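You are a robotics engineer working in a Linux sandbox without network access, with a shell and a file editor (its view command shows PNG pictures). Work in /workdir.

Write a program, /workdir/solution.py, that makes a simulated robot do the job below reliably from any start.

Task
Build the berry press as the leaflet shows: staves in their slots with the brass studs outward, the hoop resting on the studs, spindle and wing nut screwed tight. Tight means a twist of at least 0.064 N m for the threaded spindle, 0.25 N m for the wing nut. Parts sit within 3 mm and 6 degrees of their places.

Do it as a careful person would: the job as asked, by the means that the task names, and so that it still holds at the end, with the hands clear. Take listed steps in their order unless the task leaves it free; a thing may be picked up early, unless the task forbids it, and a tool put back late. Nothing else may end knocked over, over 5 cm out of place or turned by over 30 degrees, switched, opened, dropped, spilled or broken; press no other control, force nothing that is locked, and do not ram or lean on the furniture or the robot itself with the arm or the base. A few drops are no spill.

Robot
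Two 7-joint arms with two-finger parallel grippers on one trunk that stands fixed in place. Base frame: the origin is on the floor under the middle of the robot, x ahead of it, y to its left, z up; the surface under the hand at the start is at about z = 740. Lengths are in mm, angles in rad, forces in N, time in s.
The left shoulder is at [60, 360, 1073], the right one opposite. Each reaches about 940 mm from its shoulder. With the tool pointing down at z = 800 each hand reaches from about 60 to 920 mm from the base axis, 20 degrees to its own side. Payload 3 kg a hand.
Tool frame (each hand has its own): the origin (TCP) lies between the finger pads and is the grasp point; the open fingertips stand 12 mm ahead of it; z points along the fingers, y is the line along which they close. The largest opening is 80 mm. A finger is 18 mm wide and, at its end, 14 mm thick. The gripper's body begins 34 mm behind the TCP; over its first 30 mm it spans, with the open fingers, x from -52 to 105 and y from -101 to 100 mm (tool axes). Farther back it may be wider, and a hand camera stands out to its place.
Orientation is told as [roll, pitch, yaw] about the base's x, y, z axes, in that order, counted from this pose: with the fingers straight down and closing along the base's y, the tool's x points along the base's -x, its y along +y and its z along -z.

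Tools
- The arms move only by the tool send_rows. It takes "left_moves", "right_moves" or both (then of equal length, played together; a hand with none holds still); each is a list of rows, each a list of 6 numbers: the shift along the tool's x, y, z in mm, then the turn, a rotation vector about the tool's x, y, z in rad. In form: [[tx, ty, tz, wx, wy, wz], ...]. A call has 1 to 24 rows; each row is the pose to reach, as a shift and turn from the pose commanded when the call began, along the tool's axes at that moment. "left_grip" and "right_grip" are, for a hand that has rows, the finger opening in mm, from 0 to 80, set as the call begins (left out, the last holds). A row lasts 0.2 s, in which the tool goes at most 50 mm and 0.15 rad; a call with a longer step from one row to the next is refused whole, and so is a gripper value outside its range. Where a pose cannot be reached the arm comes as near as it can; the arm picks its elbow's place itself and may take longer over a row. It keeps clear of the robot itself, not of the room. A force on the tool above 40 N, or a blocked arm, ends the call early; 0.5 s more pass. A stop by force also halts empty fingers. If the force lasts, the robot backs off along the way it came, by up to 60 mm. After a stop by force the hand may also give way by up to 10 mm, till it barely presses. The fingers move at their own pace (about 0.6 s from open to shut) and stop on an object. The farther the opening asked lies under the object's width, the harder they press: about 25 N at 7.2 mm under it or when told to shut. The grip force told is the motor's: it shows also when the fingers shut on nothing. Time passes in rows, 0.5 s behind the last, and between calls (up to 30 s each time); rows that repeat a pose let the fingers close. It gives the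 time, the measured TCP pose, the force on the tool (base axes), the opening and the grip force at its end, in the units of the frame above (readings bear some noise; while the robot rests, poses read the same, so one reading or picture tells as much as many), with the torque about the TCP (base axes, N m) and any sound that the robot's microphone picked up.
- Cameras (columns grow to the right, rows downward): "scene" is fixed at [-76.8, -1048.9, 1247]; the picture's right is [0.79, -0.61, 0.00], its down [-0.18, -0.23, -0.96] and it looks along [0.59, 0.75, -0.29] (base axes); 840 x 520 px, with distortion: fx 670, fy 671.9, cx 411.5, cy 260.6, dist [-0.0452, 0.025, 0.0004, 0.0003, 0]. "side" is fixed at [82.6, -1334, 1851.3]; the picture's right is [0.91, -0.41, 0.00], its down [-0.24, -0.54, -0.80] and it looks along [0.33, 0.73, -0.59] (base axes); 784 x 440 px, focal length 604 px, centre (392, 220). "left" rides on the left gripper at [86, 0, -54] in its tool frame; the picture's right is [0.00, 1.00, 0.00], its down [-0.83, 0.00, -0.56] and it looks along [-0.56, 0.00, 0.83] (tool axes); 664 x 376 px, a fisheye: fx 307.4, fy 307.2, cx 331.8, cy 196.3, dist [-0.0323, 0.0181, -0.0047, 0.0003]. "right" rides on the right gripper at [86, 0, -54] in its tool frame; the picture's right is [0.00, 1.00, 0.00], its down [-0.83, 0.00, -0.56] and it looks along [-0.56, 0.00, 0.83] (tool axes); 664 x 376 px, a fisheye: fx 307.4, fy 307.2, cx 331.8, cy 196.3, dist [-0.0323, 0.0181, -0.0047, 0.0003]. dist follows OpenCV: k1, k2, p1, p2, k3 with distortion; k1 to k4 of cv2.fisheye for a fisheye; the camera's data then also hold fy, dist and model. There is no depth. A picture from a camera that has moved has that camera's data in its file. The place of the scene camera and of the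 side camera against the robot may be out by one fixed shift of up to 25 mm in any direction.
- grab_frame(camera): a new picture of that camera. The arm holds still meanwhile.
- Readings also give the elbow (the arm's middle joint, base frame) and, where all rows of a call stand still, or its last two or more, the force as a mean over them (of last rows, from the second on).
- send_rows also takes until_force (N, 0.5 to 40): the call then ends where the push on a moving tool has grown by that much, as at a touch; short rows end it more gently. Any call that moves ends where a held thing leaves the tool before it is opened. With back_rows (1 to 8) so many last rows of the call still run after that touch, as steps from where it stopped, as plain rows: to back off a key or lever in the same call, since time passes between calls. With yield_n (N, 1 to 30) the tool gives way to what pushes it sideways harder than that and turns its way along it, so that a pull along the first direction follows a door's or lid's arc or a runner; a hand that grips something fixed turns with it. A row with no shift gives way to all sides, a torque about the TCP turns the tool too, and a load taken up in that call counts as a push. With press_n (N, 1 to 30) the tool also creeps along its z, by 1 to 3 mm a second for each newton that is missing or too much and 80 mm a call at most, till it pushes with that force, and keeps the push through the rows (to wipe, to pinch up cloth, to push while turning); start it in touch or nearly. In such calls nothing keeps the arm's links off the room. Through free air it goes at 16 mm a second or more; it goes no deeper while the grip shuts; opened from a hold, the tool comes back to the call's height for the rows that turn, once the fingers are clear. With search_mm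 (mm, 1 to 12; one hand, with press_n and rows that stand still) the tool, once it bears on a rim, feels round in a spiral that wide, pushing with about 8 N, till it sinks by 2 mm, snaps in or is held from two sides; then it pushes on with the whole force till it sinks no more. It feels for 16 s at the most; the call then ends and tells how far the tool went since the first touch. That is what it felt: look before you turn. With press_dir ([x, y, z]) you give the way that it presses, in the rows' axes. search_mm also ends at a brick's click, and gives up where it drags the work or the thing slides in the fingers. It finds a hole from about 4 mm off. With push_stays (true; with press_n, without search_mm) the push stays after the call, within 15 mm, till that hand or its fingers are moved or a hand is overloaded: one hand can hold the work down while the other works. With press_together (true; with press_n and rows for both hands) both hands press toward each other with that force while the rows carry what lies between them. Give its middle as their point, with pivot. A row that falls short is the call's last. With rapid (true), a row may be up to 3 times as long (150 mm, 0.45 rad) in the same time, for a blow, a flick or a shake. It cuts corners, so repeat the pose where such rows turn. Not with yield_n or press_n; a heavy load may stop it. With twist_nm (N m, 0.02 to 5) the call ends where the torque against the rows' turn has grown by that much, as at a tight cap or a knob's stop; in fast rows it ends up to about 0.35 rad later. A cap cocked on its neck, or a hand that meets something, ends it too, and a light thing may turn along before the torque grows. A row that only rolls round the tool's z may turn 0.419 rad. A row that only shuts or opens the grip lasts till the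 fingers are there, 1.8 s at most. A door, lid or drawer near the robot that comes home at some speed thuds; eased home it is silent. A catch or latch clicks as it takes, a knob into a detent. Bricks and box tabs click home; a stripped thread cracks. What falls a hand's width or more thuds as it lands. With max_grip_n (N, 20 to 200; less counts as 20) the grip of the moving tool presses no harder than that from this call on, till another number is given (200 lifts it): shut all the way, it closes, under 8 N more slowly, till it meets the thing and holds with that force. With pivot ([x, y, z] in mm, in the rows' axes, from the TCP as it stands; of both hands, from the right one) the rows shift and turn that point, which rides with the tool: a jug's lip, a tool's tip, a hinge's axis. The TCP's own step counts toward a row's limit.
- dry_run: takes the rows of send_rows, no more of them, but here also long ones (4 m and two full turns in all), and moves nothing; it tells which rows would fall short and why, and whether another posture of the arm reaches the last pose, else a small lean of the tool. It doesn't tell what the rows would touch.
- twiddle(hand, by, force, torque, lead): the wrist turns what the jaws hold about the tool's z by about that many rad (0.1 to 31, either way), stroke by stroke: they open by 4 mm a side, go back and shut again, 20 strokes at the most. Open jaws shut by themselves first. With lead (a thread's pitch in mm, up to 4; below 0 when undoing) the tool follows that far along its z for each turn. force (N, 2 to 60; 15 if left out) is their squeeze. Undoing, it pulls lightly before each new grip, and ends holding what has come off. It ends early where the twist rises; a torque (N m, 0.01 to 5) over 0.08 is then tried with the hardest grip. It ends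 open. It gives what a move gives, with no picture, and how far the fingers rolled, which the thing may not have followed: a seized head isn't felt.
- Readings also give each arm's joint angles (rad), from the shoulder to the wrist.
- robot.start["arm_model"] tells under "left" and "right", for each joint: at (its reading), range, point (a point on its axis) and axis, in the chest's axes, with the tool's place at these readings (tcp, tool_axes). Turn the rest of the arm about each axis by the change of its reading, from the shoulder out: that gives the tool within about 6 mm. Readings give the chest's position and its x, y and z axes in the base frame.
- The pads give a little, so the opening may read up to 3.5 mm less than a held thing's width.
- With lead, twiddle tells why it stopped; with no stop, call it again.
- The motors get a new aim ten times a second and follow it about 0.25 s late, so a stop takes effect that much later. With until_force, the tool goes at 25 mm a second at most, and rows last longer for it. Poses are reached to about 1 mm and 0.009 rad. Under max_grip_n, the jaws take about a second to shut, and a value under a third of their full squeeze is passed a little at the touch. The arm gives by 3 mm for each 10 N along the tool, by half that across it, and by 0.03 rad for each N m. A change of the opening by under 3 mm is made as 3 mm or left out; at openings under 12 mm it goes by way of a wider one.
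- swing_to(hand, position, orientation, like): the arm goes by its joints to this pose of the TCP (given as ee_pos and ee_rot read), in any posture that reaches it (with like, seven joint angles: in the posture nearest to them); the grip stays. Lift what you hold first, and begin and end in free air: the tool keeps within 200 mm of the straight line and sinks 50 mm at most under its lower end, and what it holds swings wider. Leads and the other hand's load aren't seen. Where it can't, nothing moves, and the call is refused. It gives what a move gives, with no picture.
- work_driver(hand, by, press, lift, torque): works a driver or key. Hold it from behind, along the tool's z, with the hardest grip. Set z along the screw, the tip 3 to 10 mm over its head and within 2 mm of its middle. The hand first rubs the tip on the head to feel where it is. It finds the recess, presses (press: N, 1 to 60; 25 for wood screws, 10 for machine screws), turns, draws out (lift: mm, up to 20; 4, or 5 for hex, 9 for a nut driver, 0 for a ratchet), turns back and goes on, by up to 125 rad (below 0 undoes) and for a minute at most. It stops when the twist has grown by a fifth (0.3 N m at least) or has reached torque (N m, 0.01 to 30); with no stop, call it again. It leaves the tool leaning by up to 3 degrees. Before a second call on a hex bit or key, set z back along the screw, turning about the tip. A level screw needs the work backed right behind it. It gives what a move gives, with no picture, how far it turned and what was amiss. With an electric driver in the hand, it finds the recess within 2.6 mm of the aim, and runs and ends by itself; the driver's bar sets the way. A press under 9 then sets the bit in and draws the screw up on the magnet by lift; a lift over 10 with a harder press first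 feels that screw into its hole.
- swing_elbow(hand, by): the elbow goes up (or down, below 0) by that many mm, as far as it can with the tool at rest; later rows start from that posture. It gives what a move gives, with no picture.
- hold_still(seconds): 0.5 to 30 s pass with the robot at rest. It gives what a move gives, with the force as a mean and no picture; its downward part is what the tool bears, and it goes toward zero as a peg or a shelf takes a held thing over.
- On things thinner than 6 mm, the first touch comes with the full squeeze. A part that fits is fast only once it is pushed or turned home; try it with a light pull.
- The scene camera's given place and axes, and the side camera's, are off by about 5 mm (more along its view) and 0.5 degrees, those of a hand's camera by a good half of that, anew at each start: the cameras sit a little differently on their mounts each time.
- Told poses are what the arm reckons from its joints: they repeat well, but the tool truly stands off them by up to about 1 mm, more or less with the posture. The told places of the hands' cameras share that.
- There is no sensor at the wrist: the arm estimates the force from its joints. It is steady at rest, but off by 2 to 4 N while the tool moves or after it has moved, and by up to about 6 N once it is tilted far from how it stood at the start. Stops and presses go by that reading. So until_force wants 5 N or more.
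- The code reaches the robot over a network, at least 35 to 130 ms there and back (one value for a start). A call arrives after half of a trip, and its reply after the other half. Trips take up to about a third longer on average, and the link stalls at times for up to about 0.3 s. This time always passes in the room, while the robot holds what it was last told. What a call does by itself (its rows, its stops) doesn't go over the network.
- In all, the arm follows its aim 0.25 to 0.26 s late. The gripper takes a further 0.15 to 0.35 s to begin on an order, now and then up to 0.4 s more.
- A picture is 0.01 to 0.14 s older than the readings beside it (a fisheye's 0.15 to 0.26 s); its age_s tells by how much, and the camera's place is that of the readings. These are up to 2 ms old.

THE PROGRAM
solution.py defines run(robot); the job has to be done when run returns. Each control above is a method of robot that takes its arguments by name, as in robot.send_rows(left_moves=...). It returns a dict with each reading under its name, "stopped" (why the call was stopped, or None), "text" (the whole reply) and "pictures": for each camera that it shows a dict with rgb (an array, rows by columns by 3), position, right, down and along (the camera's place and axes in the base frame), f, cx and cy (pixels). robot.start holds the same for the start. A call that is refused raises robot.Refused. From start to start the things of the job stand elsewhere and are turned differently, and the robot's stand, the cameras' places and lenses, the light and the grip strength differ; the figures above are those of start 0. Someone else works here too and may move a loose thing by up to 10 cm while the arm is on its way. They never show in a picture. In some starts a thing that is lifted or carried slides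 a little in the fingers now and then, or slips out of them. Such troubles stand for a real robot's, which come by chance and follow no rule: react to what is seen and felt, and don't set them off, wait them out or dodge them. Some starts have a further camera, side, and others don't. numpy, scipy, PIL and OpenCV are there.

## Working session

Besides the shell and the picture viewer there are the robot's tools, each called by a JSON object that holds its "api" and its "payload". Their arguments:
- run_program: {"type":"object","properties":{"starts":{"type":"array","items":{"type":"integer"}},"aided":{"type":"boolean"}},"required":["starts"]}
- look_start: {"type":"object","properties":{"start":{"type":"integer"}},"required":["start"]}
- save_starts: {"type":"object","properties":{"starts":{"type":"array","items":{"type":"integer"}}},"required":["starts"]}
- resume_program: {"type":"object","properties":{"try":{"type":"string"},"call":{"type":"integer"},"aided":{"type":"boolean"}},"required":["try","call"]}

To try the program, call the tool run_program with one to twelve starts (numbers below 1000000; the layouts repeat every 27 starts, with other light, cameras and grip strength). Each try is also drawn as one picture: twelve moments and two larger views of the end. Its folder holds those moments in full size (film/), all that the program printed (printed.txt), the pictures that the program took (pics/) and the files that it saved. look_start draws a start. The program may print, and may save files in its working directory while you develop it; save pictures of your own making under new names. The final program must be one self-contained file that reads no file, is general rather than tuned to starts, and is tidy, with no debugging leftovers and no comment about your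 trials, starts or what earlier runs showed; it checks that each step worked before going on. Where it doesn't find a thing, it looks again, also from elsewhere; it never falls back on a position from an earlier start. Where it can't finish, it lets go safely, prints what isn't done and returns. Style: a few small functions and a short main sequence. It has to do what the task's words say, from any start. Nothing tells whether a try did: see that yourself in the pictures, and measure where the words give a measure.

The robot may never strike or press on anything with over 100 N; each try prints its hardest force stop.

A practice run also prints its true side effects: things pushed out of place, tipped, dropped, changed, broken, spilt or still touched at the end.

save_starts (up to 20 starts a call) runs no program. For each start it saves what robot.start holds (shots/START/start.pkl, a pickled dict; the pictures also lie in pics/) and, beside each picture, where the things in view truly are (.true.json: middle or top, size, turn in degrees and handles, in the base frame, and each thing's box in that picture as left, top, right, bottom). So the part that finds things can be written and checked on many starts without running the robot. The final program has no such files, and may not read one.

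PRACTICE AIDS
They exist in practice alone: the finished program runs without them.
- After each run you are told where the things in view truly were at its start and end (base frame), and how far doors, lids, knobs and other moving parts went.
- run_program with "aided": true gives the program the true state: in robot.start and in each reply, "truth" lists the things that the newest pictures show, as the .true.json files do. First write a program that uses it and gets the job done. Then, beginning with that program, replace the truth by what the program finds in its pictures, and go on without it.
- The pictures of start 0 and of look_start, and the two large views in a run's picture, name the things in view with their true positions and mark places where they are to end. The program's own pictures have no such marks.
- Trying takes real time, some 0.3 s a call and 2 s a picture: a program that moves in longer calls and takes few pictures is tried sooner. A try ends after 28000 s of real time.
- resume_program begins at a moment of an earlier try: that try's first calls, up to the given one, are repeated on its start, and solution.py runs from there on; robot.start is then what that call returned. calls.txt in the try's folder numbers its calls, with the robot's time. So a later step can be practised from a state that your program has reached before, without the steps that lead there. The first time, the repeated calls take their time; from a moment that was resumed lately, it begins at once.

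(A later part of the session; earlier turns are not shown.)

```bash
cd /workdir; cat hooks.py force.py sm.py dev.py; cat t54.py t50.py
```

```text
# ---- development hooks
import pickle as _pk, time as _time
np.set_printoptions(precision=2, suppress=True, linewidth=200)
_n = [0]; _calls = [0]; _T = [0]; _S = [None]; _TR = [None]
def _p(*a): print(f'[{_calls[0]} {_T[0]:.0f}s]', *a, flush=True)
def _r(T): return None if T is None else np.round(as_row(T) * [1, 1, 1, 57.3, 57.3, 57.3], 1)
_init = View.__init__
def _vinit(self, picture, tool, opening, mount, tint):
    _init(self, picture, tool, opening, mount, tint); _n[0] += 1; self.n = _n[0]; sc = _S[0]
    _pk.dump(dict(picture={k: (cv2.imencode('.png', v)[1] if k == 'rgb' else v) for k, v in picture.items()}, tool=tool, opening=opening, mount=mount, tint=tint,
                  truth=_TR[0], bench=sc.bench, things=[(t.kind.name, t.place, t in sc.fitted) for t in sc.things]), open('view%03d.pkl' % _n[0], 'wb'))
View.__init__ = _vinit
_settle = View.settle
def _vsettle(self, shape, guesses, reach, *a, **k):
    s = _settle(self, shape, guesses, reach, *a, **k)
    if reach != 7: _pk.dump((self.n, [n for n, kd in _KINDS.items() if kd.shape is shape][0], s.place, s.agreement, reach), open('fits.pkl', 'ab')); _last.append('%.2f' % s.agreement)
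    return s
_last = []
def _ags():
    out = '/'.join(_last); _last.clear(); return out
View.settle = _vsettle
def _wrap(owner, name, show):
    old = owner[name] if isinstance(owner, dict) else getattr(owner, name)
    def new(*a, **k):
        out = old(*a, **k); text = show(out, *a, **k)
        if text and not _quiet[0]: _p(text)
        return out
    owner.__setitem__(name, new) if isinstance(owner, dict) else setattr(owner, name, new)
_wrap(Scene, 'search', lambda s, sc, v, t: s.score > .33 and f'  search v{v.n} {t.kind.name} {s.score:.2f} {s.agreement:.2f} {_r(s.place)}')
_wrap(Scene, 'confirm', lambda o, sc, t, p: f'  CONFIRM v{_n[0] - 2} {t.kind.name} {o} {_wr[0].score:.2f} {_wr[0].agreement:.2f} {np.round(middle_of(t.kind, _wr[0].place))} axis {_wr[0].place[:3, 2]} from {np.round(middle_of(t.kind, p))}')
_wr = [None]
_wrap(globals(), 'way_round', lambda s, *a: _wr.__setitem__(0, s))
_wrap(globals(), 'way_round', lambda s, vs, kind, old: s is not old and f'  OTHER WAY ROUND v{vs[0].n} {old.agreement:.2f}>{s.agreement:.2f}')
_wrap(Scene, 'measure_mount', lambda v, sc, h: f'mount {h.side} {_r(h.mount)}')
_wrap(Scene, 'calibrate', lambda o, sc, h, v: f'calibrated {h.side} {_r(inv(v.camera) @ v.tool @ h.mount)} pan {_r(sc.pan.place)}')
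_wrap(Scene, 'find_bench', lambda o, sc, h: f'bench {_r(sc.bench)} tint {h.tint}')
_wrap(Scene, 'find_pan', lambda o, sc, *a: f'pan {_r(sc.pan.place)}')
_wrap(Hand, 'steer', lambda o, h, t, p: f'  steer miss {moved(t, p) - moved(h.tool, p)} rot {_r(inv(t) @ h.tool)[3:]}')
_wrap(globals(), 'best_plan', lambda p, sc, things, *a, **k: things and f'plan {things[0].kind.name} ' + (f'{p.hand.side} cost {p.cost:.1f} at {np.round(p.thing.place[:3, 3])} lean {norm(swing_and_yaw(p.thing.place @ p.grip.tool)[0]):.2f}>{norm(swing_and_yaw(p.goal @ p.grip.tool)[0]):.2f} wound {p.hand.posture(p.thing.place @ p.grip.tool)[2]:.1f}>{p.hand.posture(p.goal @ p.grip.tool)[2]:.1f}' if p else 'NONE'))
_wrap(globals(), 'take', lambda o, *a, **k: o and f'  took, opening {o.hand.opening} off {_r(o.hand.load.hold @ o.grip.tool)}')
_wrap(globals(), 'lowest', lambda o, *a, **k: f'  lowest {o:.1f} of {a[-1]:.1f}')
_wrap(globals(), 'lower', lambda o, sc, h, goal, seat: f'  lowered {o} height {(h.tool @ h.load.hold @ shift(*h.load.thing.kind.shape.middle) - sc.pan.place @ seat.place @ shift(*h.load.thing.kind.shape.middle))[2, 3]:.1f}')
_wrap(globals(), 'set_down', lambda o, sc, h, place: f'  SET DOWN {_r(place)}')
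_stopovers = stopovers
_quiet = [0]
def stopovers(*a):
    _quiet[0] = 1; t = _time.process_time(); out = _stopovers(*a); _quiet[0] = 0; _p(f'  STOPOVERS {len(out)} {_r(out[0]) if out else None} cpu {_time.process_time() - t:.0f}'); return out
class _Robot:
    def __init__(s, robot): s.robot, s.start, s.Refused = robot, robot.start, robot.Refused
    def __getattr__(s, name):
        def call(**k):
            out = getattr(s.robot, name)(**k); _calls[0] += 1; _T[0] = out.get('t', _T[0]); _TR[0] = out.get('truth', _TR[0])
            extra = {a: b for a, b in out.items() if a not in ('text', 'pictures', 'stopped', 't', 'truth', 'taken', 'stops so far') and not a.startswith(('left_', 'right_', 'chest')) and 'joints allow' not in a and not a.startswith('stopped in')}
            if name != 'dry_run' and (out.get('stopped') or extra or name == 'twiddle'):
                side = 'left' if 'left_moves' in k or k.get('hand') == 'left' else 'right'
                why = (out.get('stopped') or '').split(': ', 1)[-1].split(';')[0].replace('the force on the tool', 'F').replace('changed by as much as was asked', 'touch')[:70]
                _p('  !', name[:4], side[0], why, out.get(side + '_ee_pos'), out.get(side + '_force'), out.get(side + '_width'), str(extra)[:200] if extra else '', out['stopped'][:250] if '40' in str(out.get('stopped'))[:120] and 'until_force' not in k else '')
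            return out
        return call
_sinit = Scene.__init__
def _scinit(self, robot): _sinit(self, _Robot(robot)); _S[0] = self
Scene.__init__ = _scinit
_KINDS = {k.name: k for k in (PAN, SPINDLE, STRAINER, SPRING, STAVE, HOOP, PLATE, SPACER, WASHER, NUT)}
def _save(sc):
    _pk.dump(dict(hands=[{k: v for k, v in vars(h).items() if k not in ('robot', 'load')} for h in sc.hands], bench=sc.bench, t=_T[0],
                  things=[(t.kind.name, t.place) for t in sc.things], fitted=[sc.things.index(t) for t in sc.fitted]), open('state%03d.pkl' % _calls[0], 'wb'))
def _load(robot, run, call):
    d = _pk.load(open('/workdir/runs/%s/state%03d.pkl' % (run, call), 'rb')); _calls[0] = call; _n[0] = 100
    sc = Scene.__new__(Scene); _S[0] = sc; sc.hands = Hand.__new__(Hand), Hand.__new__(Hand); r = _Robot(robot)
    for h, v in zip(sc.hands, d['hands']): vars(h).update(v, robot=r, load=None)
    rep = r.hold_still(seconds=0.5); [h.read(rep) for h in sc.hands]
    sc.bench = d['bench']; sc.things = [Thing(_KINDS[n], p) for n, p in d['things']]; sc.pan = sc.things[0]; sc.fitted = [sc.things[i] for i in d['fitted']]
    return sc
_fit_part = fit_part
def fit_part(scene, things, *a, **k):
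    _save(scene); _p('=== %s' % things[0].kind.name); out = _fit_part(scene, things, *a, **k); _save(scene); return out
_follow = Scene.follow
def _sfollow(sc, v, t):
    old = t.place; _last.clear(); ok = _follow(sc, v, t); d = _r(inv(old) @ t.place)
    if t.kind is not PAN or not ok or norm(d) > 1.2: _p(f'  follow v{v.n} {t.kind.name} {ok} {_ags()} {np.round(t.place[:3, 3], 1)} tilt {np.degrees(np.arccos(min(1, t.place[2, 2]))):.0f} d {d}')
    return ok
Scene.follow = _sfollow
_check_hold = check_hold
def check_hold(sc, h):
    _last.clear(); hold = h.load.hold; v = _check_hold(sc, h); new = h.load.hold; _p(f'  hold v{v.n} {_ags()} d {np.round((new - hold)[:3, 3], 1)} {_r(new @ inv(hold))[3:]}'); return v
_wrap(globals(), 'inspect', lambda o, sc, h, t, seat: f'  INSPECT v{_n[0]} {o} {_ags()}')
def _p(*a):
    with open('log.txt', 'a') as f: print(f'[{_calls[0]} {_T[0]:.0f}s]', *a, *([f'(cpu {_time.process_time():.0f} wall {_time.time() - _t0:.0f})'] if str(a[0]).startswith('===') else []), file=f)
_wrap(globals(), 'half_turns', lambda o, h, g: f'  NUT tight {o} z {h.tool[2, 3]:.1f}')
_wrap(globals(), 'release', lambda o, *a: None if o else '  LOST')
_t0 = _time.time()
import random
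_rnd = random.Random(); _left = [3]; _CHANCE = {}
_go = Scene.go
def _forced(sc, hand, target, grip=None):
    load = hand.load
    if load and load.thing.kind is not PAN and _left[0] and norm((hand.tool @ load.hold - load.origin)[:3, 3]) < 8 and _rnd.random() < _CHANCE.get(load.thing.kind.name, 0):
        _left[0] -= 1; sc.park(sc.hands[hand is sc.hands[0]])
        if load.thing.kind is not STAVE: _CHANCE[load.thing.kind.name] *= .3
        up, across, _ = sc.route(hand, hand.aim, target, load)
        hand.move(shift(z=_rnd.uniform(30, max(40, up[2, 3] - hand.aim[2, 3] - 30))) @ hand.aim)
        _p('  FORCED DROP', load.thing.kind.name, np.round((hand.tool @ load.hold - load.origin)[:3, 3]))
        hand.set_fingers(80); hand.set_fingers(0)
        return 'the held thing left the tool'
    return _go(sc, hand, target, grip)
Scene.go = _forced
_run = run
def run(robot):
    _rnd.seed(int(robot.start['left_ee_pos'][0] * 10))
    if _rnd.random() < _SHARE:
        _p('MODE A'); _left[0] = 7; _CHANCE.update({k: .75 for k in _KINDS}); STEPS[:] = [s for s in STEPS if s[0] not in (STAVE, HOOP)]
        globals()['screw'] = (lambda old: lambda sc, t, turning, seat: t.kind is NUT or old(sc, t, turning, seat))(screw)
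    else:
        _p('MODE B'); _CHANCE.update({'stave': .35, 'hoop': 1}); STEPS[:] = [s for s in STEPS if s[0] in (SPINDLE, STAVE, HOOP)]
        globals()['fit_part'] = (lambda old: lambda sc, ts, seat: (_left.__setitem__(0, 1 if ts[0].kind is HOOP else _left[0]), old(sc, ts, seat))[1])(fit_part)
    _run(robot)
_SHARE = .55
# sm.py batch [x] : short account of each try of a batch (N=lines per try)
import sys,glob,re,os
for d in sorted(glob.glob('/workdir/runs/%s*'%sys.argv[1])):
    L=open(d+'/log.txt').read().split('\n') if os.path.exists(d+'/log.txt') else []; s=int(d.split('start')[-1])
    print('##',os.path.basename(d),'layout',s%27,'parts',sum('===' in l for l in L),[l[:60] for l in open(d+'/printed.txt').read().split('\n') if l and not l.startswith('truly')][-1:])
    part=''; n=0; last=None
    for l in L:
        if '===' in l: part=l.split('=== ')[1].split(' (')[0]
        bad=re.search(r'CONFIRM|FORCED|SET DOWN|STOPOVERS 0|PUSH|False|left the tool|crack|reach|blocked',l) or ('  ! ' in l and not re.search('twid|touch|torque grew|thud',l))
        m=re.search(r'hold v\d+ \S* d \[(.*?)\] \[(.*?)\]',l)
        if m and (max(abs(float(x)) for x in m[1].split())>2.5 or max(abs(float(x)) for x in m[2].split())>3): bad=len(sys.argv)>2
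        if bad:
            t=re.sub(r' +',' ',re.sub(r'\[(\d+) \d+s\]',r'\1',l)).replace('. ',' ').replace('.]',']').split(' from ')[0].split(' tilt ')[0]
            if 'SET DOWN' in t: t=' '.join(t.split()[:6])
            key=re.sub(r'[-\d. ]','',t)
            if key==last: continue
            last=key; n+=1
            if n<int(os.environ.get("N",9)): print('  ',part[:4],t[:110])
import glob,pickle,json,time,sys
exec(open('/workdir/src/a_geometry.py').read())
import os
for _f in ('b_things','c_vision','d_hand','e_scene','f_plan','g_work'):
    if os.path.exists(f'/workdir/src/{_f}.py'): exec(compile(open(f'/workdir/src/{_f}.py').read(),_f,'exec'))
np.set_printoptions(precision=3,suppress=True,linewidth=170)
def toolof(rep,side):
    T=np.eye(4); T[:3,:3]=Rotation.from_euler('xyz',rep[side+'_ee_rot']).as_matrix()@np.diag([-1.,1,-1]); T[:3,3]=rep[side+'_ee_pos']; return T
def camof(p):
    T=np.eye(4); u,_,vt=np.linalg.svd(np.array([p['right'],p['down'],p['along']],float).T); T[:3,:3]=u@vt; T[:3,3]=p['position']; return T
def overlay(v,things,size=500,half=None,label=None,rgb=None):
    uv=np.vstack([v.pixels(moved(inv(v.camera)@T,v.visible(s,inv(v.camera)@T)[:,0])) for s,T in things]+[np.zeros((0,2))])
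    if not len(uv): uv=np.array([[332.,188]])
    c=(uv.min(0)+uv.max(0))/2; half=half or max((uv.max(0)-uv.min(0)).max()/2+12,25); sc=size/2/half
    M=np.array([[-sc,0,size/2+sc*c[0]],[0,-sc,size/2+sc*c[1]]])
    im=cv2.warpAffine(topic(v),M,(size,size),flags=cv2.INTER_CUBIC)
    for p in uv@M[:,:2].T+M[:,2]: cv2.circle(im,(int(p[0]*16),int(p[1]*16)),14,(0,255,0),-1,cv2.LINE_AA,4)
    if label: cv2.putText(im,label,(4,16),0,.5,(0,0,0),3); cv2.putText(im,label,(4,16),0,.5,(0,255,255),1)
    return im
def topic(v): return (np.clip(v.light*1.7,0,1)**(1/2.2)*255).astype(np.uint8)[:,:,::-1].copy()
def sheet(ims,out='v/a.png',n=3):
    ims=list(ims)
    while len(ims)%n: ims.append(ims[0]*0)
    cv2.imwrite(out,np.vstack([np.hstack(ims[i:i+n]) for i in range(0,len(ims),n)]))
def loadv(f,mount=None):
    d=pickle.load(open(f,'rb')); p=d['picture']; p['rgb']=cv2.imdecode(p['rgb'],1)
    v=View(p,d['tool'],d['opening'],d['mount'] if mount is None else mount,d.get('tint',np.ones(3))); v.pic=p; v.mount=d['mount']; return v
def truth(s):
    T={}
    for f in glob.glob(f'/workdir/shots/{s%27}/pics/*.true.json'):
        for t in json.load(open(f))['things']: T[(t['name'],tuple(t['centre']))]=t
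    return list(T.values())
RUNS={55:'runs/015_start55',**{s:f'runs/016_start{s}' for s in (57,60,61,70,73)}}
def refv(s,i):
    M={(a,b):m for a,b,m in pickle.load(open('/workdir/G.pkl','rb'))[1]}
    return loadv(RUNS[s]+'/view%03d.pkl'%i,M[(s,4 if i<10 else 15)])
def ortho(v,x0,x1,y0,y1,z,res=.5,grid=50):
    X,Y=np.meshgrid(np.arange(x1,x0,-res),np.arange(y1,y0,-res),indexing='ij'); P=np.stack([X,Y,X*0+z],-1)
    uv=v.pixels(moved(inv(v.camera),P)).astype(np.float32); im=cv2.remap(topic(v),uv,None,cv2.INTER_CUBIC)
    for x in range(x0//grid*grid,x1,grid):
        r=int((x1-x)/res); cv2.putText(im,str(x),(0,r),0,.45,(255,255,0),1)
        for y in range(y0//grid*grid,y1,grid): cv2.drawMarker(im,(int((y1-y)/res),r),(255,255,0),0,7)
    for y in range(y0//grid*grid,y1,grid): cv2.putText(im,str(y),(int((y1-y)/res),12),0,.45,(255,255,0),1)
    return im
KINDS={k.name:k for k in (PAN,SPINDLE,STRAINER,SPRING,STAVE,HOOP,PLATE,SPACER,WASHER,NUT)}
def st(run,i):
    f=glob.glob('/workdir/runs/%s*/view%03d.pkl'%(run,i))[0]
    return loadv(f),pickle.load(open(f,'rb'))
def rw(T): return np.round(as_row(T)*[1,1,1,57.3,57.3,57.3],1)
def fitsof(run):
    f=open(glob.glob('/workdir/runs/%s*/fits.pkl'%run)[0],'rb'); fits=[]
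    while True:
        try: fits.append(pickle.load(f))
        except EOFError: return fits
def scene_of(run,call=None):
    f=sorted(glob.glob('/workdir/runs/%s*/state%s.pkl'%(run,'*' if call is None else '%03d'%call)))[-1]; d=pickle.load(open(f,'rb'))
    sc=Scene.__new__(Scene); sc.hands=Hand.__new__(Hand),Hand.__new__(Hand)
    for h,v in zip(sc.hands,d['hands']): vars(h).update(v,robot=None,load=None)
    sc.bench=d['bench']; sc.things=[Thing(KINDS[n],p) for n,p in d['things']]; sc.pan=sc.things[0]; sc.fitted=[sc.things[i] for i in d['fitted']]
    return sc
exec(open('dev.py').read())
def scene_v(run,i):
    v,d=st(run,i); sc=scene_of(run); sc.things=[Thing(KINDS[n],p) for n,p,f in d['things']]; sc.pan=sc.things[0]; sc.fitted=[t for t,x in zip(sc.things,d['things']) if x[2]]
    return sc,v,d
if __name__=='__main__':
    sc=scene_of('039_start223'); v,d=st('039_start223',96); cv2.imwrite('v/a.png',cv2.resize(topic(v)[::-1,::-1],None,fx=1.5,fy=1.5))
    t=[t for t in sc.things if t.kind is STAVE and t not in sc.fitted][0]; print(rw(t.place),t.place[:3,:3])
    for h in sc.hands:
        for g in STAVE.grips:
            tool=t.place@g.tool
            if tool[2,2]<-.3: print(h.side,g.width,g.cost,np.round(tool[:3,3]),np.round(tool[:3,2],2),'strain %.1f floor %.1f room %.1f'%(h.strain(tool),floor_gap(sc,tool,g.width+PLAY),room(sc,h,tool,g.width+PLAY,t)), np.round(norm(h.posture(tool)[0]-h.shoulder)))
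from t48 import *
from t14 import desc
def scene_for(n):
    run,k,idx,vs,origin,loss=D[n]; sc=scene_of(run) if glob.glob(f'runs/{run}/state*') else None
    d=st(run,vs[0])[1]; s=scene_at(d); ref=scene_of('035_start135'); s.hands=ref.hands
    for h in s.hands: h.aim=h.home
    loose=[t for t in s.things if t.kind is STAVE and t not in s.fitted]
    P=[P for t,ag,P in GT[n][1] if not any(norm((P-f.place)[:3,3])<8 for f in s.fitted)]
    for t,p in zip(loose,P): t.place=p if p[2,2]<.995 else about(middle_of(STAVE,p),-swing_and_yaw(p@DOWN)[0])@p
    for kind,seat in STEPS[:3]:
        t=[t for t in s.things if t.kind is kind][0]
        if t not in s.fitted: t.place=s.pan.place@seat.place@shift(z=-7*(kind is SPINDLE)); s.fitted.append(t)
    return s
def dryfit(sc):
    out=[]
    for kind,seat in STEPS[len(sc.fitted):13]:
        ths=[t for t in sc.things if t.kind is kind and t not in sc.fitted]; goals=[sc.pan.place@shift(z=seat.entry-SINK)@seat.place]
        for _ in range(6):
            p=best_plan(sc,ths,goals)
            if p: break
            t0=time.time()
            for t in sorted(ths,key=lambda t:abs(t.place[2,2])):
                q=best_plan(sc,[t],stopovers(sc,t,goals))
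                if q: break
            if not q: return ' '.join(out)+' DEAD '+str([round(np.degrees(np.arccos(min(1,t.place[2,2])))) for t in ths])
            out.append(f'[{np.degrees(np.arccos(min(1,t.place[2,2]))):.0f}>{np.degrees(np.arccos(min(1,q.goal[2,2]))):.0f} w{q.grip.width} {desc(q)} {time.time()-t0:.0f}s]'); t.place=q.goal
        tl=np.degrees(np.arccos(min(1,p.thing.place[2,2]))); out.append(desc(p)+(f'w{p.grip.width}' if p.grip.width!=25 else '')+(f'({tl:.0f})' if tl>3 else '')); p.thing.place=sc.pan.place@seat.place; sc.fitted.append(p.thing)
    return ' '.join(out)
if __name__=='__main__':
    for n in [int(a) for a in sys.argv[1:]]: print(n,dryfit(scene_for(n)),flush=True)
```

```bash
cd /workdir; ls runs | tail -15; sed -n 1,200p runs/040_start222/log.txt | grep -n -v "search\|steer" | head -40 | cut -c1-330; cat runs/040_start222/printed.txt | head -20 | cut -c1-300
```

```text
039_start223
039_start225
039_start235
040_start217
040_start218
040_start221
040_start222
040_start224
040_start226
040_start228
040_start229
040_start231
040_start233
040_start236
040_start240
1:[0 0s] MODE B
2:[4 8s] mount left [ 86.7  -0.5 -58.6 -26.6 -26.9  86.9]
3:[6 9s] mount right [ 85.5   0.2 -52.8 -26.8 -26.8  87.3]
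4:[9 15s] bench [754.4 -10.9 740.9   0.    0.   -1.6] tint [1.62 1.   0.44]
5:[13 25s] bench [754.  -10.  739.9   0.    0.   -1.7] tint [1.37 1.   0.49]
6:[18 36s] pan [ 857.     0.4  740.2   -0.    -0.  -177.9]
13:[34 75s]   CONFIRM v7 wing nut True 0.53 0.65 [ 583. -146.  751.] axis [-0.97  0.24 -0.02] from [ 584. -146.  749.]
15:[46 91s]   CONFIRM v10 spring True 0.45 0.55 [ 558. -368.  751.] axis [ 1.   -0.07  0.  ] from [ 563. -366.  751.]
17:[55 114s] plan pan right cost 5.2 at [857.   0. 740.] lean 0.00>0.00 wound 0.2>0.0
18:[63 135s]   took, opening 4.4 off [-0.5  0.   0.1 -0.   0.  -0. ]
19:[64 138s]   ! send r F passed its limit at 40 N (the readings are from after the stop) [625.1, 13.4, 796.0] [-2.0, 0.4, 0.9] 4.4  stopped in row 15 (right hand): the force on the tool passed its limit at 40 N (the readings are from after the stop); the commanded pose is now the measured one
20:[70 150s] pan [ 709.1   12.4  740.6   -0.    -0.  -179.5]
21:[70 150s] plan pan right cost 0.3 at [709.  12. 741.] lean 0.00>0.00 wound -0.2>-0.3
22:[75 162s]   follow v17 pan True 0.93 [709.1  14.1 740.8] tilt 0 d [ 0.  -1.7  0.1  0.   0.  -0.1]
23:[78 166s]   took, opening 3.9 off [ 0.4  0.   1.1 -0.   0.3  0. ]
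24:[85 179s] pan [641.9  22.3 740.6   0.    0.  177.6]
25:[97 194s] calibrated left [-0.1  0.3  0.   0.1  0.  -0. ] pan [641.8  22.7 740.2   0.    0.  177.5]
26:[110 215s] calibrated right [-0.   0.1 -0.   0.1  0.   0. ] pan [641.8  23.5 739.9   0.    0.  177.5]
27:[110 215s] === spindle (cpu 54 wall 386)
28:[110 215s] plan spindle right cost 1.3 at [ 849. -373.  750.] lean 0.25>0.25 wound -0.1>0.2
29:[114 220s]   follow v25 spindle True 0.71 [ 849.2 -370.8  750.1] tilt 0 d [0.6 2.1 0.2 0.  0.  0. ]
30:[117 225s]   took, opening 11.7 off [ 0.2  0.  -0.2  0.  -0.1 -0. ]
31:[121 230s]   hold v26 0.75/0.78/0.78 d [ 1.4 -0.  -0.6] [ 0.1  0.9 -0. ]
32:[125 237s]   hold v27 0.81/0.85/0.67 d [ 0.2 -0.  -0. ] [ 0.   0.3 -0. ]
33:[125 237s]   lowest 0.0 of 4.1
35:[129 243s]   lowered True height 0.9
36:[133 249s]   INSPECT v28 True 0.96/0.81
38:[142 322s]   ! twid r  [641.7, 23.5, 919.9] [0.0, 0.9, 1.3] 19.5 {'fingers rolled': 18.5, 'strokes': 7} 
39:[143 365s]   ! twid r the twist at the wrist rose to the torque asked for [641.6, 23.7, 919.3] [1.0, 1.4, 0.4] 19.5 {'fingers rolled': 6.353, 'strokes': 5} 
40:[147 369s]   INSPECT v29 True 0.96/0.84
41:[147 369s] === stave (cpu 56 wall 561)
42:[147 369s] plan stave left cost 3.1 at [704. 361. 750.] lean 0.27>0.27 wound 0.8>2.0
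43:[152 379s]   follow v30 stave True 0.81 [702.7 362.2 751.3] tilt 0 d [ 1.1 -1.6  1.4  0.   0.   0.4]
44:[155 383s]   took, opening 24.2 off [-0.1  0.  -0.5  0.   0.2  0. ]
45:[159 389s]   hold v31 0.68/0.54/0.70 d [-1.2 -1.3 -0.6] [ 0.9 -1.1 -0.2]
46:[159 389s]   follow v31 pan True 0.98 [641.1  22.  739.5] tilt 0 d [ 1.   1.8 -0.3  0.   0.   0.1]
47:[163 398s]   hold v32 0.66/0.53/0.67 d [-0.9 -0.2  0. ] [ 0.2 -0.8 -0.1]
48:[163 398s]   lowest 0.0 of 18.2
50:[173 412s]   hold v33 0.65/0.51/0.67 d [0.8 0.2 0. ] [-0.1  0.8  0. ]
51:[173 412s]   lowered True height 1.3
Not finished: no hand can get at the stave. Still to fit: 1 x stave, 1 x hoop
```

```bash
cd /workdir; N=30 python3 sm.py 040_start21; N=30 python3 sm.py 040_start22[1468-9];  N=30 python3 sm.py 040_start233
```

```text
## 040_start217 layout 1 parts 9 ['Not finished: the stave is nowhere to be seen. Still to fit:']
   stav 112 FORCED DROP stave [ -1 -1 114]
   stav 127 CONFIRM v23 stave True 0.58 0.76 [666 419 802] axis [0.01 0 1 ]
   stav 139 FORCED DROP stave [-1 -1 51]
   stav 154 CONFIRM v28 stave True 0.57 0.75 [667 420 801] axis [0.01 0 1 ]
   stav 318 FORCED DROP stave [ -1 1 109]
   stav 333 CONFIRM v58 stave True 0.57 0.73 [607 193 775] axis [ 0.03 -1 -0.02]
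   stav 497 INSPECT v89 False 0.84/0.52
   stav 510 CONFIRM v90 stave False 0.30 0.57 [568 49 829] axis [ 0.02 -0.02 1 ]
   stav 539 SET DOWN [551.2 519.5 752.5
   stav 543 STOPOVERS 0 None cpu 43
   stav 555 CONFIRM v98 stave True 0.59 0.70 [593 491 753] axis [ 0.88 -0.48 -0 ]
   stav 584 CONFIRM v105 stave False 0.31 0.49 [ 513 -420 780] axis [ 0.29 -0.69 -0.67]
   stav 606 CONFIRM v110 stave True 0.35 0.79 [568 49 825] axis [-0 -0 1]
   stav 606 STOPOVERS 0 None cpu 0
   stav 620 CONFIRM v113 stave False 0.33 0.77 [568 49 825] axis [ 0 -0 1]
## 040_start218 layout 2 parts 12 []
    34 CONFIRM v7 spring True 0.42 0.52 [ 737 -447 749] axis [0.02 1 0 ]
   stav 311 FORCED DROP stave [-1 1 37]
   stav 326 CONFIRM v58 stave True 0.63 0.80 [676 195 802] axis [-0.01 -0.33 0.94]
   stav 401 FORCED DROP stave [-1 0 89]
   stav 416 CONFIRM v75 stave True 0.57 0.79 [614 246 802] axis [-0.01 -0.33 0.94]
   stav 428 ! send l the held thing left the tool [613.3, 228.3, 963.1] [2.0, -1.5, 1.0] 0.0 
   stav 428 FORCED DROP stave [ -0 -0 113]
   stav 443 CONFIRM v80 stave True 0.63 0.74 [665 275 773] axis [ 0.92 0.39 -0.01]
   stav 463 SET DOWN [720.2 317 748.9
   hoop 535 FORCED DROP hoop [ -1 1 103]
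   hoop 550 CONFIRM v99 hoop True 0.66 0.65 [801 264 758] axis [0.02 0 1 ]
## 040_start221 layout 5 parts 8 []
   spin 79 FORCED DROP spindle [-0 0 83]
   spin 94 CONFIRM v18 spindle True 0.48 0.57 [ 867 -471 836] axis [-0.2 0 0.98]
   spin 102 follow v22 spindle False 0.39 [ 884.3 -471.3 752.4]
   spin 114 CONFIRM v23 spindle False 0.24 0.42 [ 893 -454 734] axis [ 0.51 0.12 -0.85]
   spin 130 CONFIRM v27 spindle True 0.51 0.81 [ 852 -466 834] axis [-0.02 -0.06 1 ]
   spin 138 FORCED DROP spindle [ 0 -1 67]
   spin 153 CONFIRM v31 spindle True 0.52 0.81 [ 851 -467 834] axis [-0.02 -0.08 1 ]
   stra 199 FORCED DROP strainer disc [ -1 -0 106]
   stra 214 CONFIRM v41 strainer disc True 0.74 0.84 [ 839 -282 761] axis [ 0 -0 1]
   pres 273 FORCED DROP pressure plate [ -0 0 118]
   pres 288 CONFIRM v53 pressure plate True 0.75 0.90 [ 719 -286 766] axis [ 0.01 -0 1 ]
   pres 300 FORCED DROP pressure plate [-0 -0 98]
   pres 315 CONFIRM v58 pressure plate True 0.74 0.89 [ 719 -286 766] axis [ 0.01 -0 1 ]
   spac 353 FORCED DROP spacer [-0 0 33]
   spac 368 CONFIRM v68 spacer True 0.62 0.78 [ 741 -517 755] axis [ 0.03 -0.35 0.94]
   wash 430 FORCED DROP washer [-0 -0 69]
   wash 445 CONFIRM v81 washer True 0.64 0.74 [ 653 -469 762] axis [0.07 0 1 ]
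## 040_start224 layout 8 parts 8 []
   spin 79 FORCED DROP spindle [-1 0 48]
   spin 94 CONFIRM v18 spindle True 0.51 0.75 [ 844 -513 834] axis [ 0.01 -0 1 ]
   spin 106 FORCED DROP spindle [-1 -0 59]
   spin 121 CONFIRM v23 spindle True 0.52 0.74 [ 844 -513 834] axis [ 0.01 -0 1 ]
   stra 171 ! send r the held thing left the tool [896.7, -312.4, 964.2] [2.3, -0.6, -0.5] 0.0 {'heard': 'thud'} 
   stra 185 CONFIRM v33 strainer disc True 0.69 0.77 [ 899 -314 760] axis [-0 -0 1]
   stra 198 FORCED DROP strainer disc [ 0 1 98]
   stra 214 CONFIRM v38 strainer disc True 0.70 0.77 [ 897 -314 761] axis [-0.01 -0 1 ]
   spri 249 FORCED DROP spring [-0 -0 96]
   spri 264 CONFIRM v47 spring True 0.57 0.78 [ 632 -403 778] axis [0 0 1]
   pres 299 FORCED DROP pressure plate [ -0 0 138]
   pres 314 CONFIRM v56 pressure plate True 0.74 0.92 [ 724 -328 766] axis [0.01 0 1 ]
   spac 349 FORCED DROP spacer [-0 1 32]
   spac 364 CONFIRM v65 spacer True 0.77 0.82 [ 838 -435 759] axis [ 0.02 -0 1 ]
   spac 376 ! send r the held thing left the tool [838.4, -435.4, 922.6] [2.5, 1.1, -0.2] 0.0 
   spac 376 FORCED DROP spacer [ -0 0 159]
   spac 391 CONFIRM v70 spacer True 0.77 0.87 [ 838 -435 759] axis [ 0.02 -0.01 1 ]
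   wing 479 ! send r the held thing left the tool [628.3, -293.0, 888.3] [0.6, 1.1, -1.5] 16.4 
   wing 492 CONFIRM v87 wing nut True 0.62 0.82 [ 635 -296 763] axis [0.03 0.03 1 ]
## 040_start226 layout 10 parts 12 []
   stav 336 FORCED DROP stave [-0 0 87]
   stav 351 CONFIRM v61 stave True 0.44 0.62 [649 223 800] axis [ 0.46 0.33 -0.82]
   stav 417 FORCED DROP stave [ 0 1 98]
   stav 432 CONFIRM v76 stave True 0.51 0.75 [715 182 800] axis [ 0.01 -0 1 ]
   stav 436 follow v79 stave False 0.30 [624.7 205.2 842.5]
   stav 448 CONFIRM v80 stave True 0.57 0.74 [658 200 774] axis [ 0.01 -1 0 ]
   stav 484 FORCED DROP stave [ 0 0 61]
   stav 500 CONFIRM v89 stave False 0.38 0.54 [677 187 764] axis [-0.29 -0.92 0.26]
   stav 500 SET DOWN [614.2 441.2 751.7
   stav 517 CONFIRM v93 stave False 0.60 0.59 [ 540 -618 740] axis [ 0.17 -0.91 -0.38]
   stav 538 CONFIRM v98 stave True 0.36 0.79 [678 187 766] axis [-0.29 -0.92 0.26]
   stav 554 SET DOWN [694 408.6 739.2
   stav 559 follow v103 stave False 0.47 [694.1 407.9 740.3]
   stav 571 CONFIRM v104 stave True 0.51 0.65 [693 404 791] axis [-0.01 -0 1 ]
   hoop 623 FORCED DROP hoop [-0 0 50]
   hoop 638 CONFIRM v115 hoop True 0.67 0.62 [844 226 758] axis [ 0.02 -0.01 1 ]
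## 040_start228 layout 12 parts 8 []
    35 CONFIRM v7 spring True 0.54 0.76 [ 749 -316 779] axis [0 0 1]
   spin 90 FORCED DROP spindle [-1 0 66]
   spin 105 CONFIRM v21 spindle True 0.50 0.76 [ 844 -310 834] axis [ 0.01 -0 1 ]
   spin 117 FORCED DROP spindle [-0 -0 55]
   spin 132 CONFIRM v26 spindle True 0.51 0.72 [ 845 -309 835] axis [-0 -0 1]
   stra 182 FORCED DROP strainer disc [ -0 -0 126]
   stra 197 CONFIRM v36 strainer disc True 0.74 0.83 [ 836 -130 761] axis [-0 0 1]
   stra 210 FORCED DROP strainer disc [ 0 -0 108]
   stra 225 CONFIRM v41 strainer disc True 0.72 0.79 [ 835 -131 762] axis [-0 -0 1]
   spac 328 FORCED DROP spacer [ 0 -0 154]
   spac 343 CONFIRM v61 spacer True 0.66 0.81 [ 810 -389 748] axis [0.01 0 1 ]
   wash 380 FORCED DROP washer [-0 -0 90]
   wash 395 CONFIRM v70 washer True 0.65 0.76 [ 644 -313 763] axis [ 0.07 -0.01 1 ]
   wing 433 FORCED DROP wing nut [ -1 -1 142]
   wing 448 CONFIRM v79 wing nut True 0.65 0.81 [ 603 -248 762] axis [0.02 0 1 ]
## 040_start229 layout 13 parts 8 []
   spin 78 FORCED DROP spindle [-0 0 66]
   spin 93 CONFIRM v18 spindle True 0.51 0.74 [ 845 -309 833] axis [ 0.01 -0 1 ]
   stra 142 FORCED DROP strainer disc [-1 -1 73]
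   stra 157 CONFIRM v28 strainer disc True 0.74 0.87 [ 833 -131 762] axis [-0 0 1]
   spri 187 FORCED DROP spring [ -1 -1 156]
   spri 202 CONFIRM v36 spring True 0.58 0.78 [ 604 -245 778] axis [0 0 1]
   pres 241 FORCED DROP pressure plate [ -1 -0 144]
   pres 256 CONFIRM v45 pressure plate True 0.75 0.93 [ 714 -132 764] axis [0.01 0 1 ]
   spac 287 FORCED DROP spacer [ -1 1 155]
   spac 302 CONFIRM v53 spacer True 0.68 0.84 [ 611 -116 757] axis [0.02 0 1 ]
   wash 362 FORCED DROP washer [ -1 0 129]
   wash 377 CONFIRM v66 washer True 0.65 0.75 [ 643 -312 763] axis [0.06 0.01 1 ]
   wing 416 FORCED DROP wing nut [ 1 0 36]
   wing 433 CONFIRM v75 wing nut True 0.50 0.55 [ 564 -307 750] axis [-0.94 0.35 0.03]
   wing 437 follow v78 wing nut False 0.42/0.46 [ 575.7 -311.1 749.7]
   wing 449 CONFIRM v79 wing nut True 0.50 0.55 [ 565 -307 750] axis [-0.93 0.38 0.02]
## 040_start233 layout 17 parts 12 []
    34 CONFIRM v7 spring True 0.36 0.40 [ 565 -255 749] axis [ 1 -0.01 0 ]
   stav 175 FORCED DROP stave [ 0 -0 153]
   stav 191 CONFIRM v36 stave True 0.55 0.75 [641 192 802] axis [0.01 0.33 0.94]
   stav 260 FORCED DROP stave [ 0 0 131]
   stav 275 CONFIRM v51 stave True 0.54 0.75 [704 281 801] axis [ 0.01 -0 1 ]
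   stav 287 FORCED DROP stave [ -0 1 132]
   stav 302 CONFIRM v56 stave True 0.65 0.81 [702 295 802] axis [-0.05 0.34 0.94]
   stav 453 SET DOWN [ 633.7 403.5
   hoop 514 FORCED DROP hoop [ 0 0 75]
   hoop 529 CONFIRM v96 hoop True 0.68 0.65 [830 224 758] axis [ 0.01 -0 1 ]
   hoop 537 follow v100 hoop False 0.09/0.11 [830.1 224.2 748.7]
   hoop 549 CONFIRM v101 hoop True 0.66 0.58 [825 275 757] axis [0.01 0 1 ]
```

```bash
cd /workdir; grep -B2 -A2 "passed its limit" runs/03[0-9]_*/log.txt runs/040*/log.txt | cut -c1-230; cat runs/040_start222/calls.txt | sed -n 60,68p | cut -c1-300
```

```text
runs/034_start132/log.txt-[425 780s] plan hoop left cost 7.7 at [836. 107. 749.] lean 0.25>0.25 wound -0.7>-0.4
runs/034_start132/log.txt-[429 786s]   follow v71 hoop True 0.52/0.55 [835.7 106.1 750. ] tilt 0 d [ 0.1 -1.1  1.3  0.   0.   0. ]
runs/034_start132/log.txt:[431 789s]   ! send l F passed its limit at 40 N (the readings are from after the stop) [839.4, 181.1, 764.4] [-0.5, -0.9, -0.8] 23.9 
runs/034_start132/log.txt-[432 790s] plan hoop left cost 6.6 at [836. 106. 750.] lean 0.25>0.25 wound -0.7>-0.4
runs/034_start132/log.txt-[435 792s]   follow v72 hoop True 0.58/0.62 [835.9 106.8 750.3] tilt 0 d [0.2 0.7 0.4 0.  0.  0.5]
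--
runs/035_start137/log.txt-[591 1479s]   lowest 18.2 of 18.2
runs/035_start137/log.txt-[597 1487s]   steer miss [-1.46  0.21 -1.58] rot [-0.6  2.2  0.2]
runs/035_start137/log.txt:[598 1488s]   ! send l F passed its limit at 42 N (the readings are from after the stop) [593.8, 22.4, 896.2] [-3.5, 0.8, 6.1] 24.0 
runs/035_start137/log.txt-[601 1490s]   hold v116 0.41/0.36/0.26 d [-0.4 -1.1  0.6] [ 0.3 -0.2 -0.3]
runs/035_start137/log.txt-[601 1490s]   lowest 18.2 of 18.2
--
runs/035_start154/log.txt-[543 987s]   follow v99 wing nut True 0.56/0.57 [ 579.  -319.9  751.4] tilt 90 d [ 0.6  0.9  1.  -0.2  0.6  0. ]
runs/035_start154/log.txt-[546 992s]   took, opening 55.8 off [ 0.2  0.  -0.2 -0.   0.  -0. ]
runs/035_start154/log.txt:[547 994s]   ! send l F passed its limit at 40 N (the readings are from after the stop) (han [564.6, -316.8, 972.4] [-2.0, 0.6, 0.6] 55.8 
runs/035_start154/log.txt-[549 995s]   hold v100 0.58/0.41/0.60 d [ 0.5  0.2 -0.9] [-0.7  0.2  0.4]
runs/035_start154/log.txt-[549 995s]   follow v100 pan True 0.80 [633.5  45.  739.8] tilt 0 d [ 0.6 -1.1 -0.2  0.   0.   0. ]
--
runs/037_start204/log.txt-[398 512s] DROP pressure plate 12 [80, 81, 82, 83, 84] [-0. -0. 65.]
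runs/037_start204/log.txt-[398 512s] plan spacer right cost 1.5 at [ 825. -471.  746.] lean 0.16>0.25 wound -1.5>-0.0
runs/037_start204/log.txt:[400 516s]   ! send r F passed its limit at 44 N (the readings are from after the stop) [824.8, -476.4, 864.2] [0.2, 1.3, 2.0] 60.0  
runs/037_start204/log.txt-[402 517s]   follow v85 spacer True 0.34/0.83 [ 823.6 -471.3  745.8] tilt 15 d [-1.1 -0.5 -0.3  0.7  0.1 -3.3]
runs/037_start204/log.txt-[405 522s]   took, opening 45.5 off [-0.1  0.   0.5  0.  -0.1 -0. ]
--
runs/037_start209/log.txt-[53 111s] plan pan left cost 0.1 at [638. 139. 740.] lean 0.00>0.00 wound 0.4>0.3
runs/037_start209/log.txt-[60 120s]   took, opening 2.9 off [ 0.3 -0.   0.5  0.   0.2 -0. ]
runs/037_start209/log.txt:[61 122s]   ! send l F passed its limit at 40 N (the readings are from after the stop) [578.2, 93.4, 793.9] [5.1, 4.0, 1.6] 2.9  stopped in row 4 (left hand): the force on the tool passed its limit at 40 
runs/037_start209/log.txt-[66 127s] pan [644.6 144.3 739.7   0.    0.  172.5]
runs/037_start209/log.txt-[78 141s] calibrated left [-0.   0.3 -0.1  0.2 -0.  -0. ] pan [644.1 144.6 739.7   0.    0.  172.5]
--
runs/039_start220/log.txt-[509 866s]   lowered False height 79.0
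runs/039_start220/log.txt-[514 875s]   hold v97 0.68/0.58/0.60 d [ 0.  -0.   0.4] [ 0. -0. -0.]
runs/039_start220/log.txt:[515 877s]   ! send l F passed its limit at 40 N (the readings are from after the stop) [646.2, 265.9, 855.0] [-1.7, -1.5, 0.6] 9.9  stopped in row 3 (left hand): the force on the tool passed its limit at
runs/039_start220/log.txt-[516 878s]   ! send l F touch [646.2, 266.1, 855.0] [-1.0, -1.5, -1.4] 9.9  
runs/039_start220/log.txt-[518 880s]   SET DOWN [649.9 320.2 755.4   0.8 -31.1 173.5]
--
runs/040_start222/log.txt-[55 114s] plan pan right cost 5.2 at [857.   0. 740.] lean 0.00>0.00 wound 0.2>0.0
runs/040_start222/log.txt-[63 135s]   took, opening 4.4 off [-0.5  0.   0.1 -0.   0.  -0. ]
runs/040_start222/log.txt:[64 138s]   ! send r F passed its limit at 40 N (the readings are from after the stop) [625.1, 13.4, 796.0] [-2.0, 0.4, 0.9] 4.4  stopped in row 15 (right hand): the force on the tool passed its limit at 
runs/040_start222/log.txt-[70 150s] pan [ 709.1   12.4  740.6   -0.    -0.  -179.5]
runs/040_start222/log.txt-[70 150s] plan pan right cost 0.3 at [709.  12. 741.] lean 0.00>0.00 wound -0.2>-0.3
60 130.2 s grab_frame
61 131.4 s send_rows
62 133.4 s send_rows
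63 134.8 s send_rows
64 138.3 s send_rows
65 139.5 s send_rows
66 144.2 s send_rows
67 145.0 s send_rows
68 148.6 s send_rows
```

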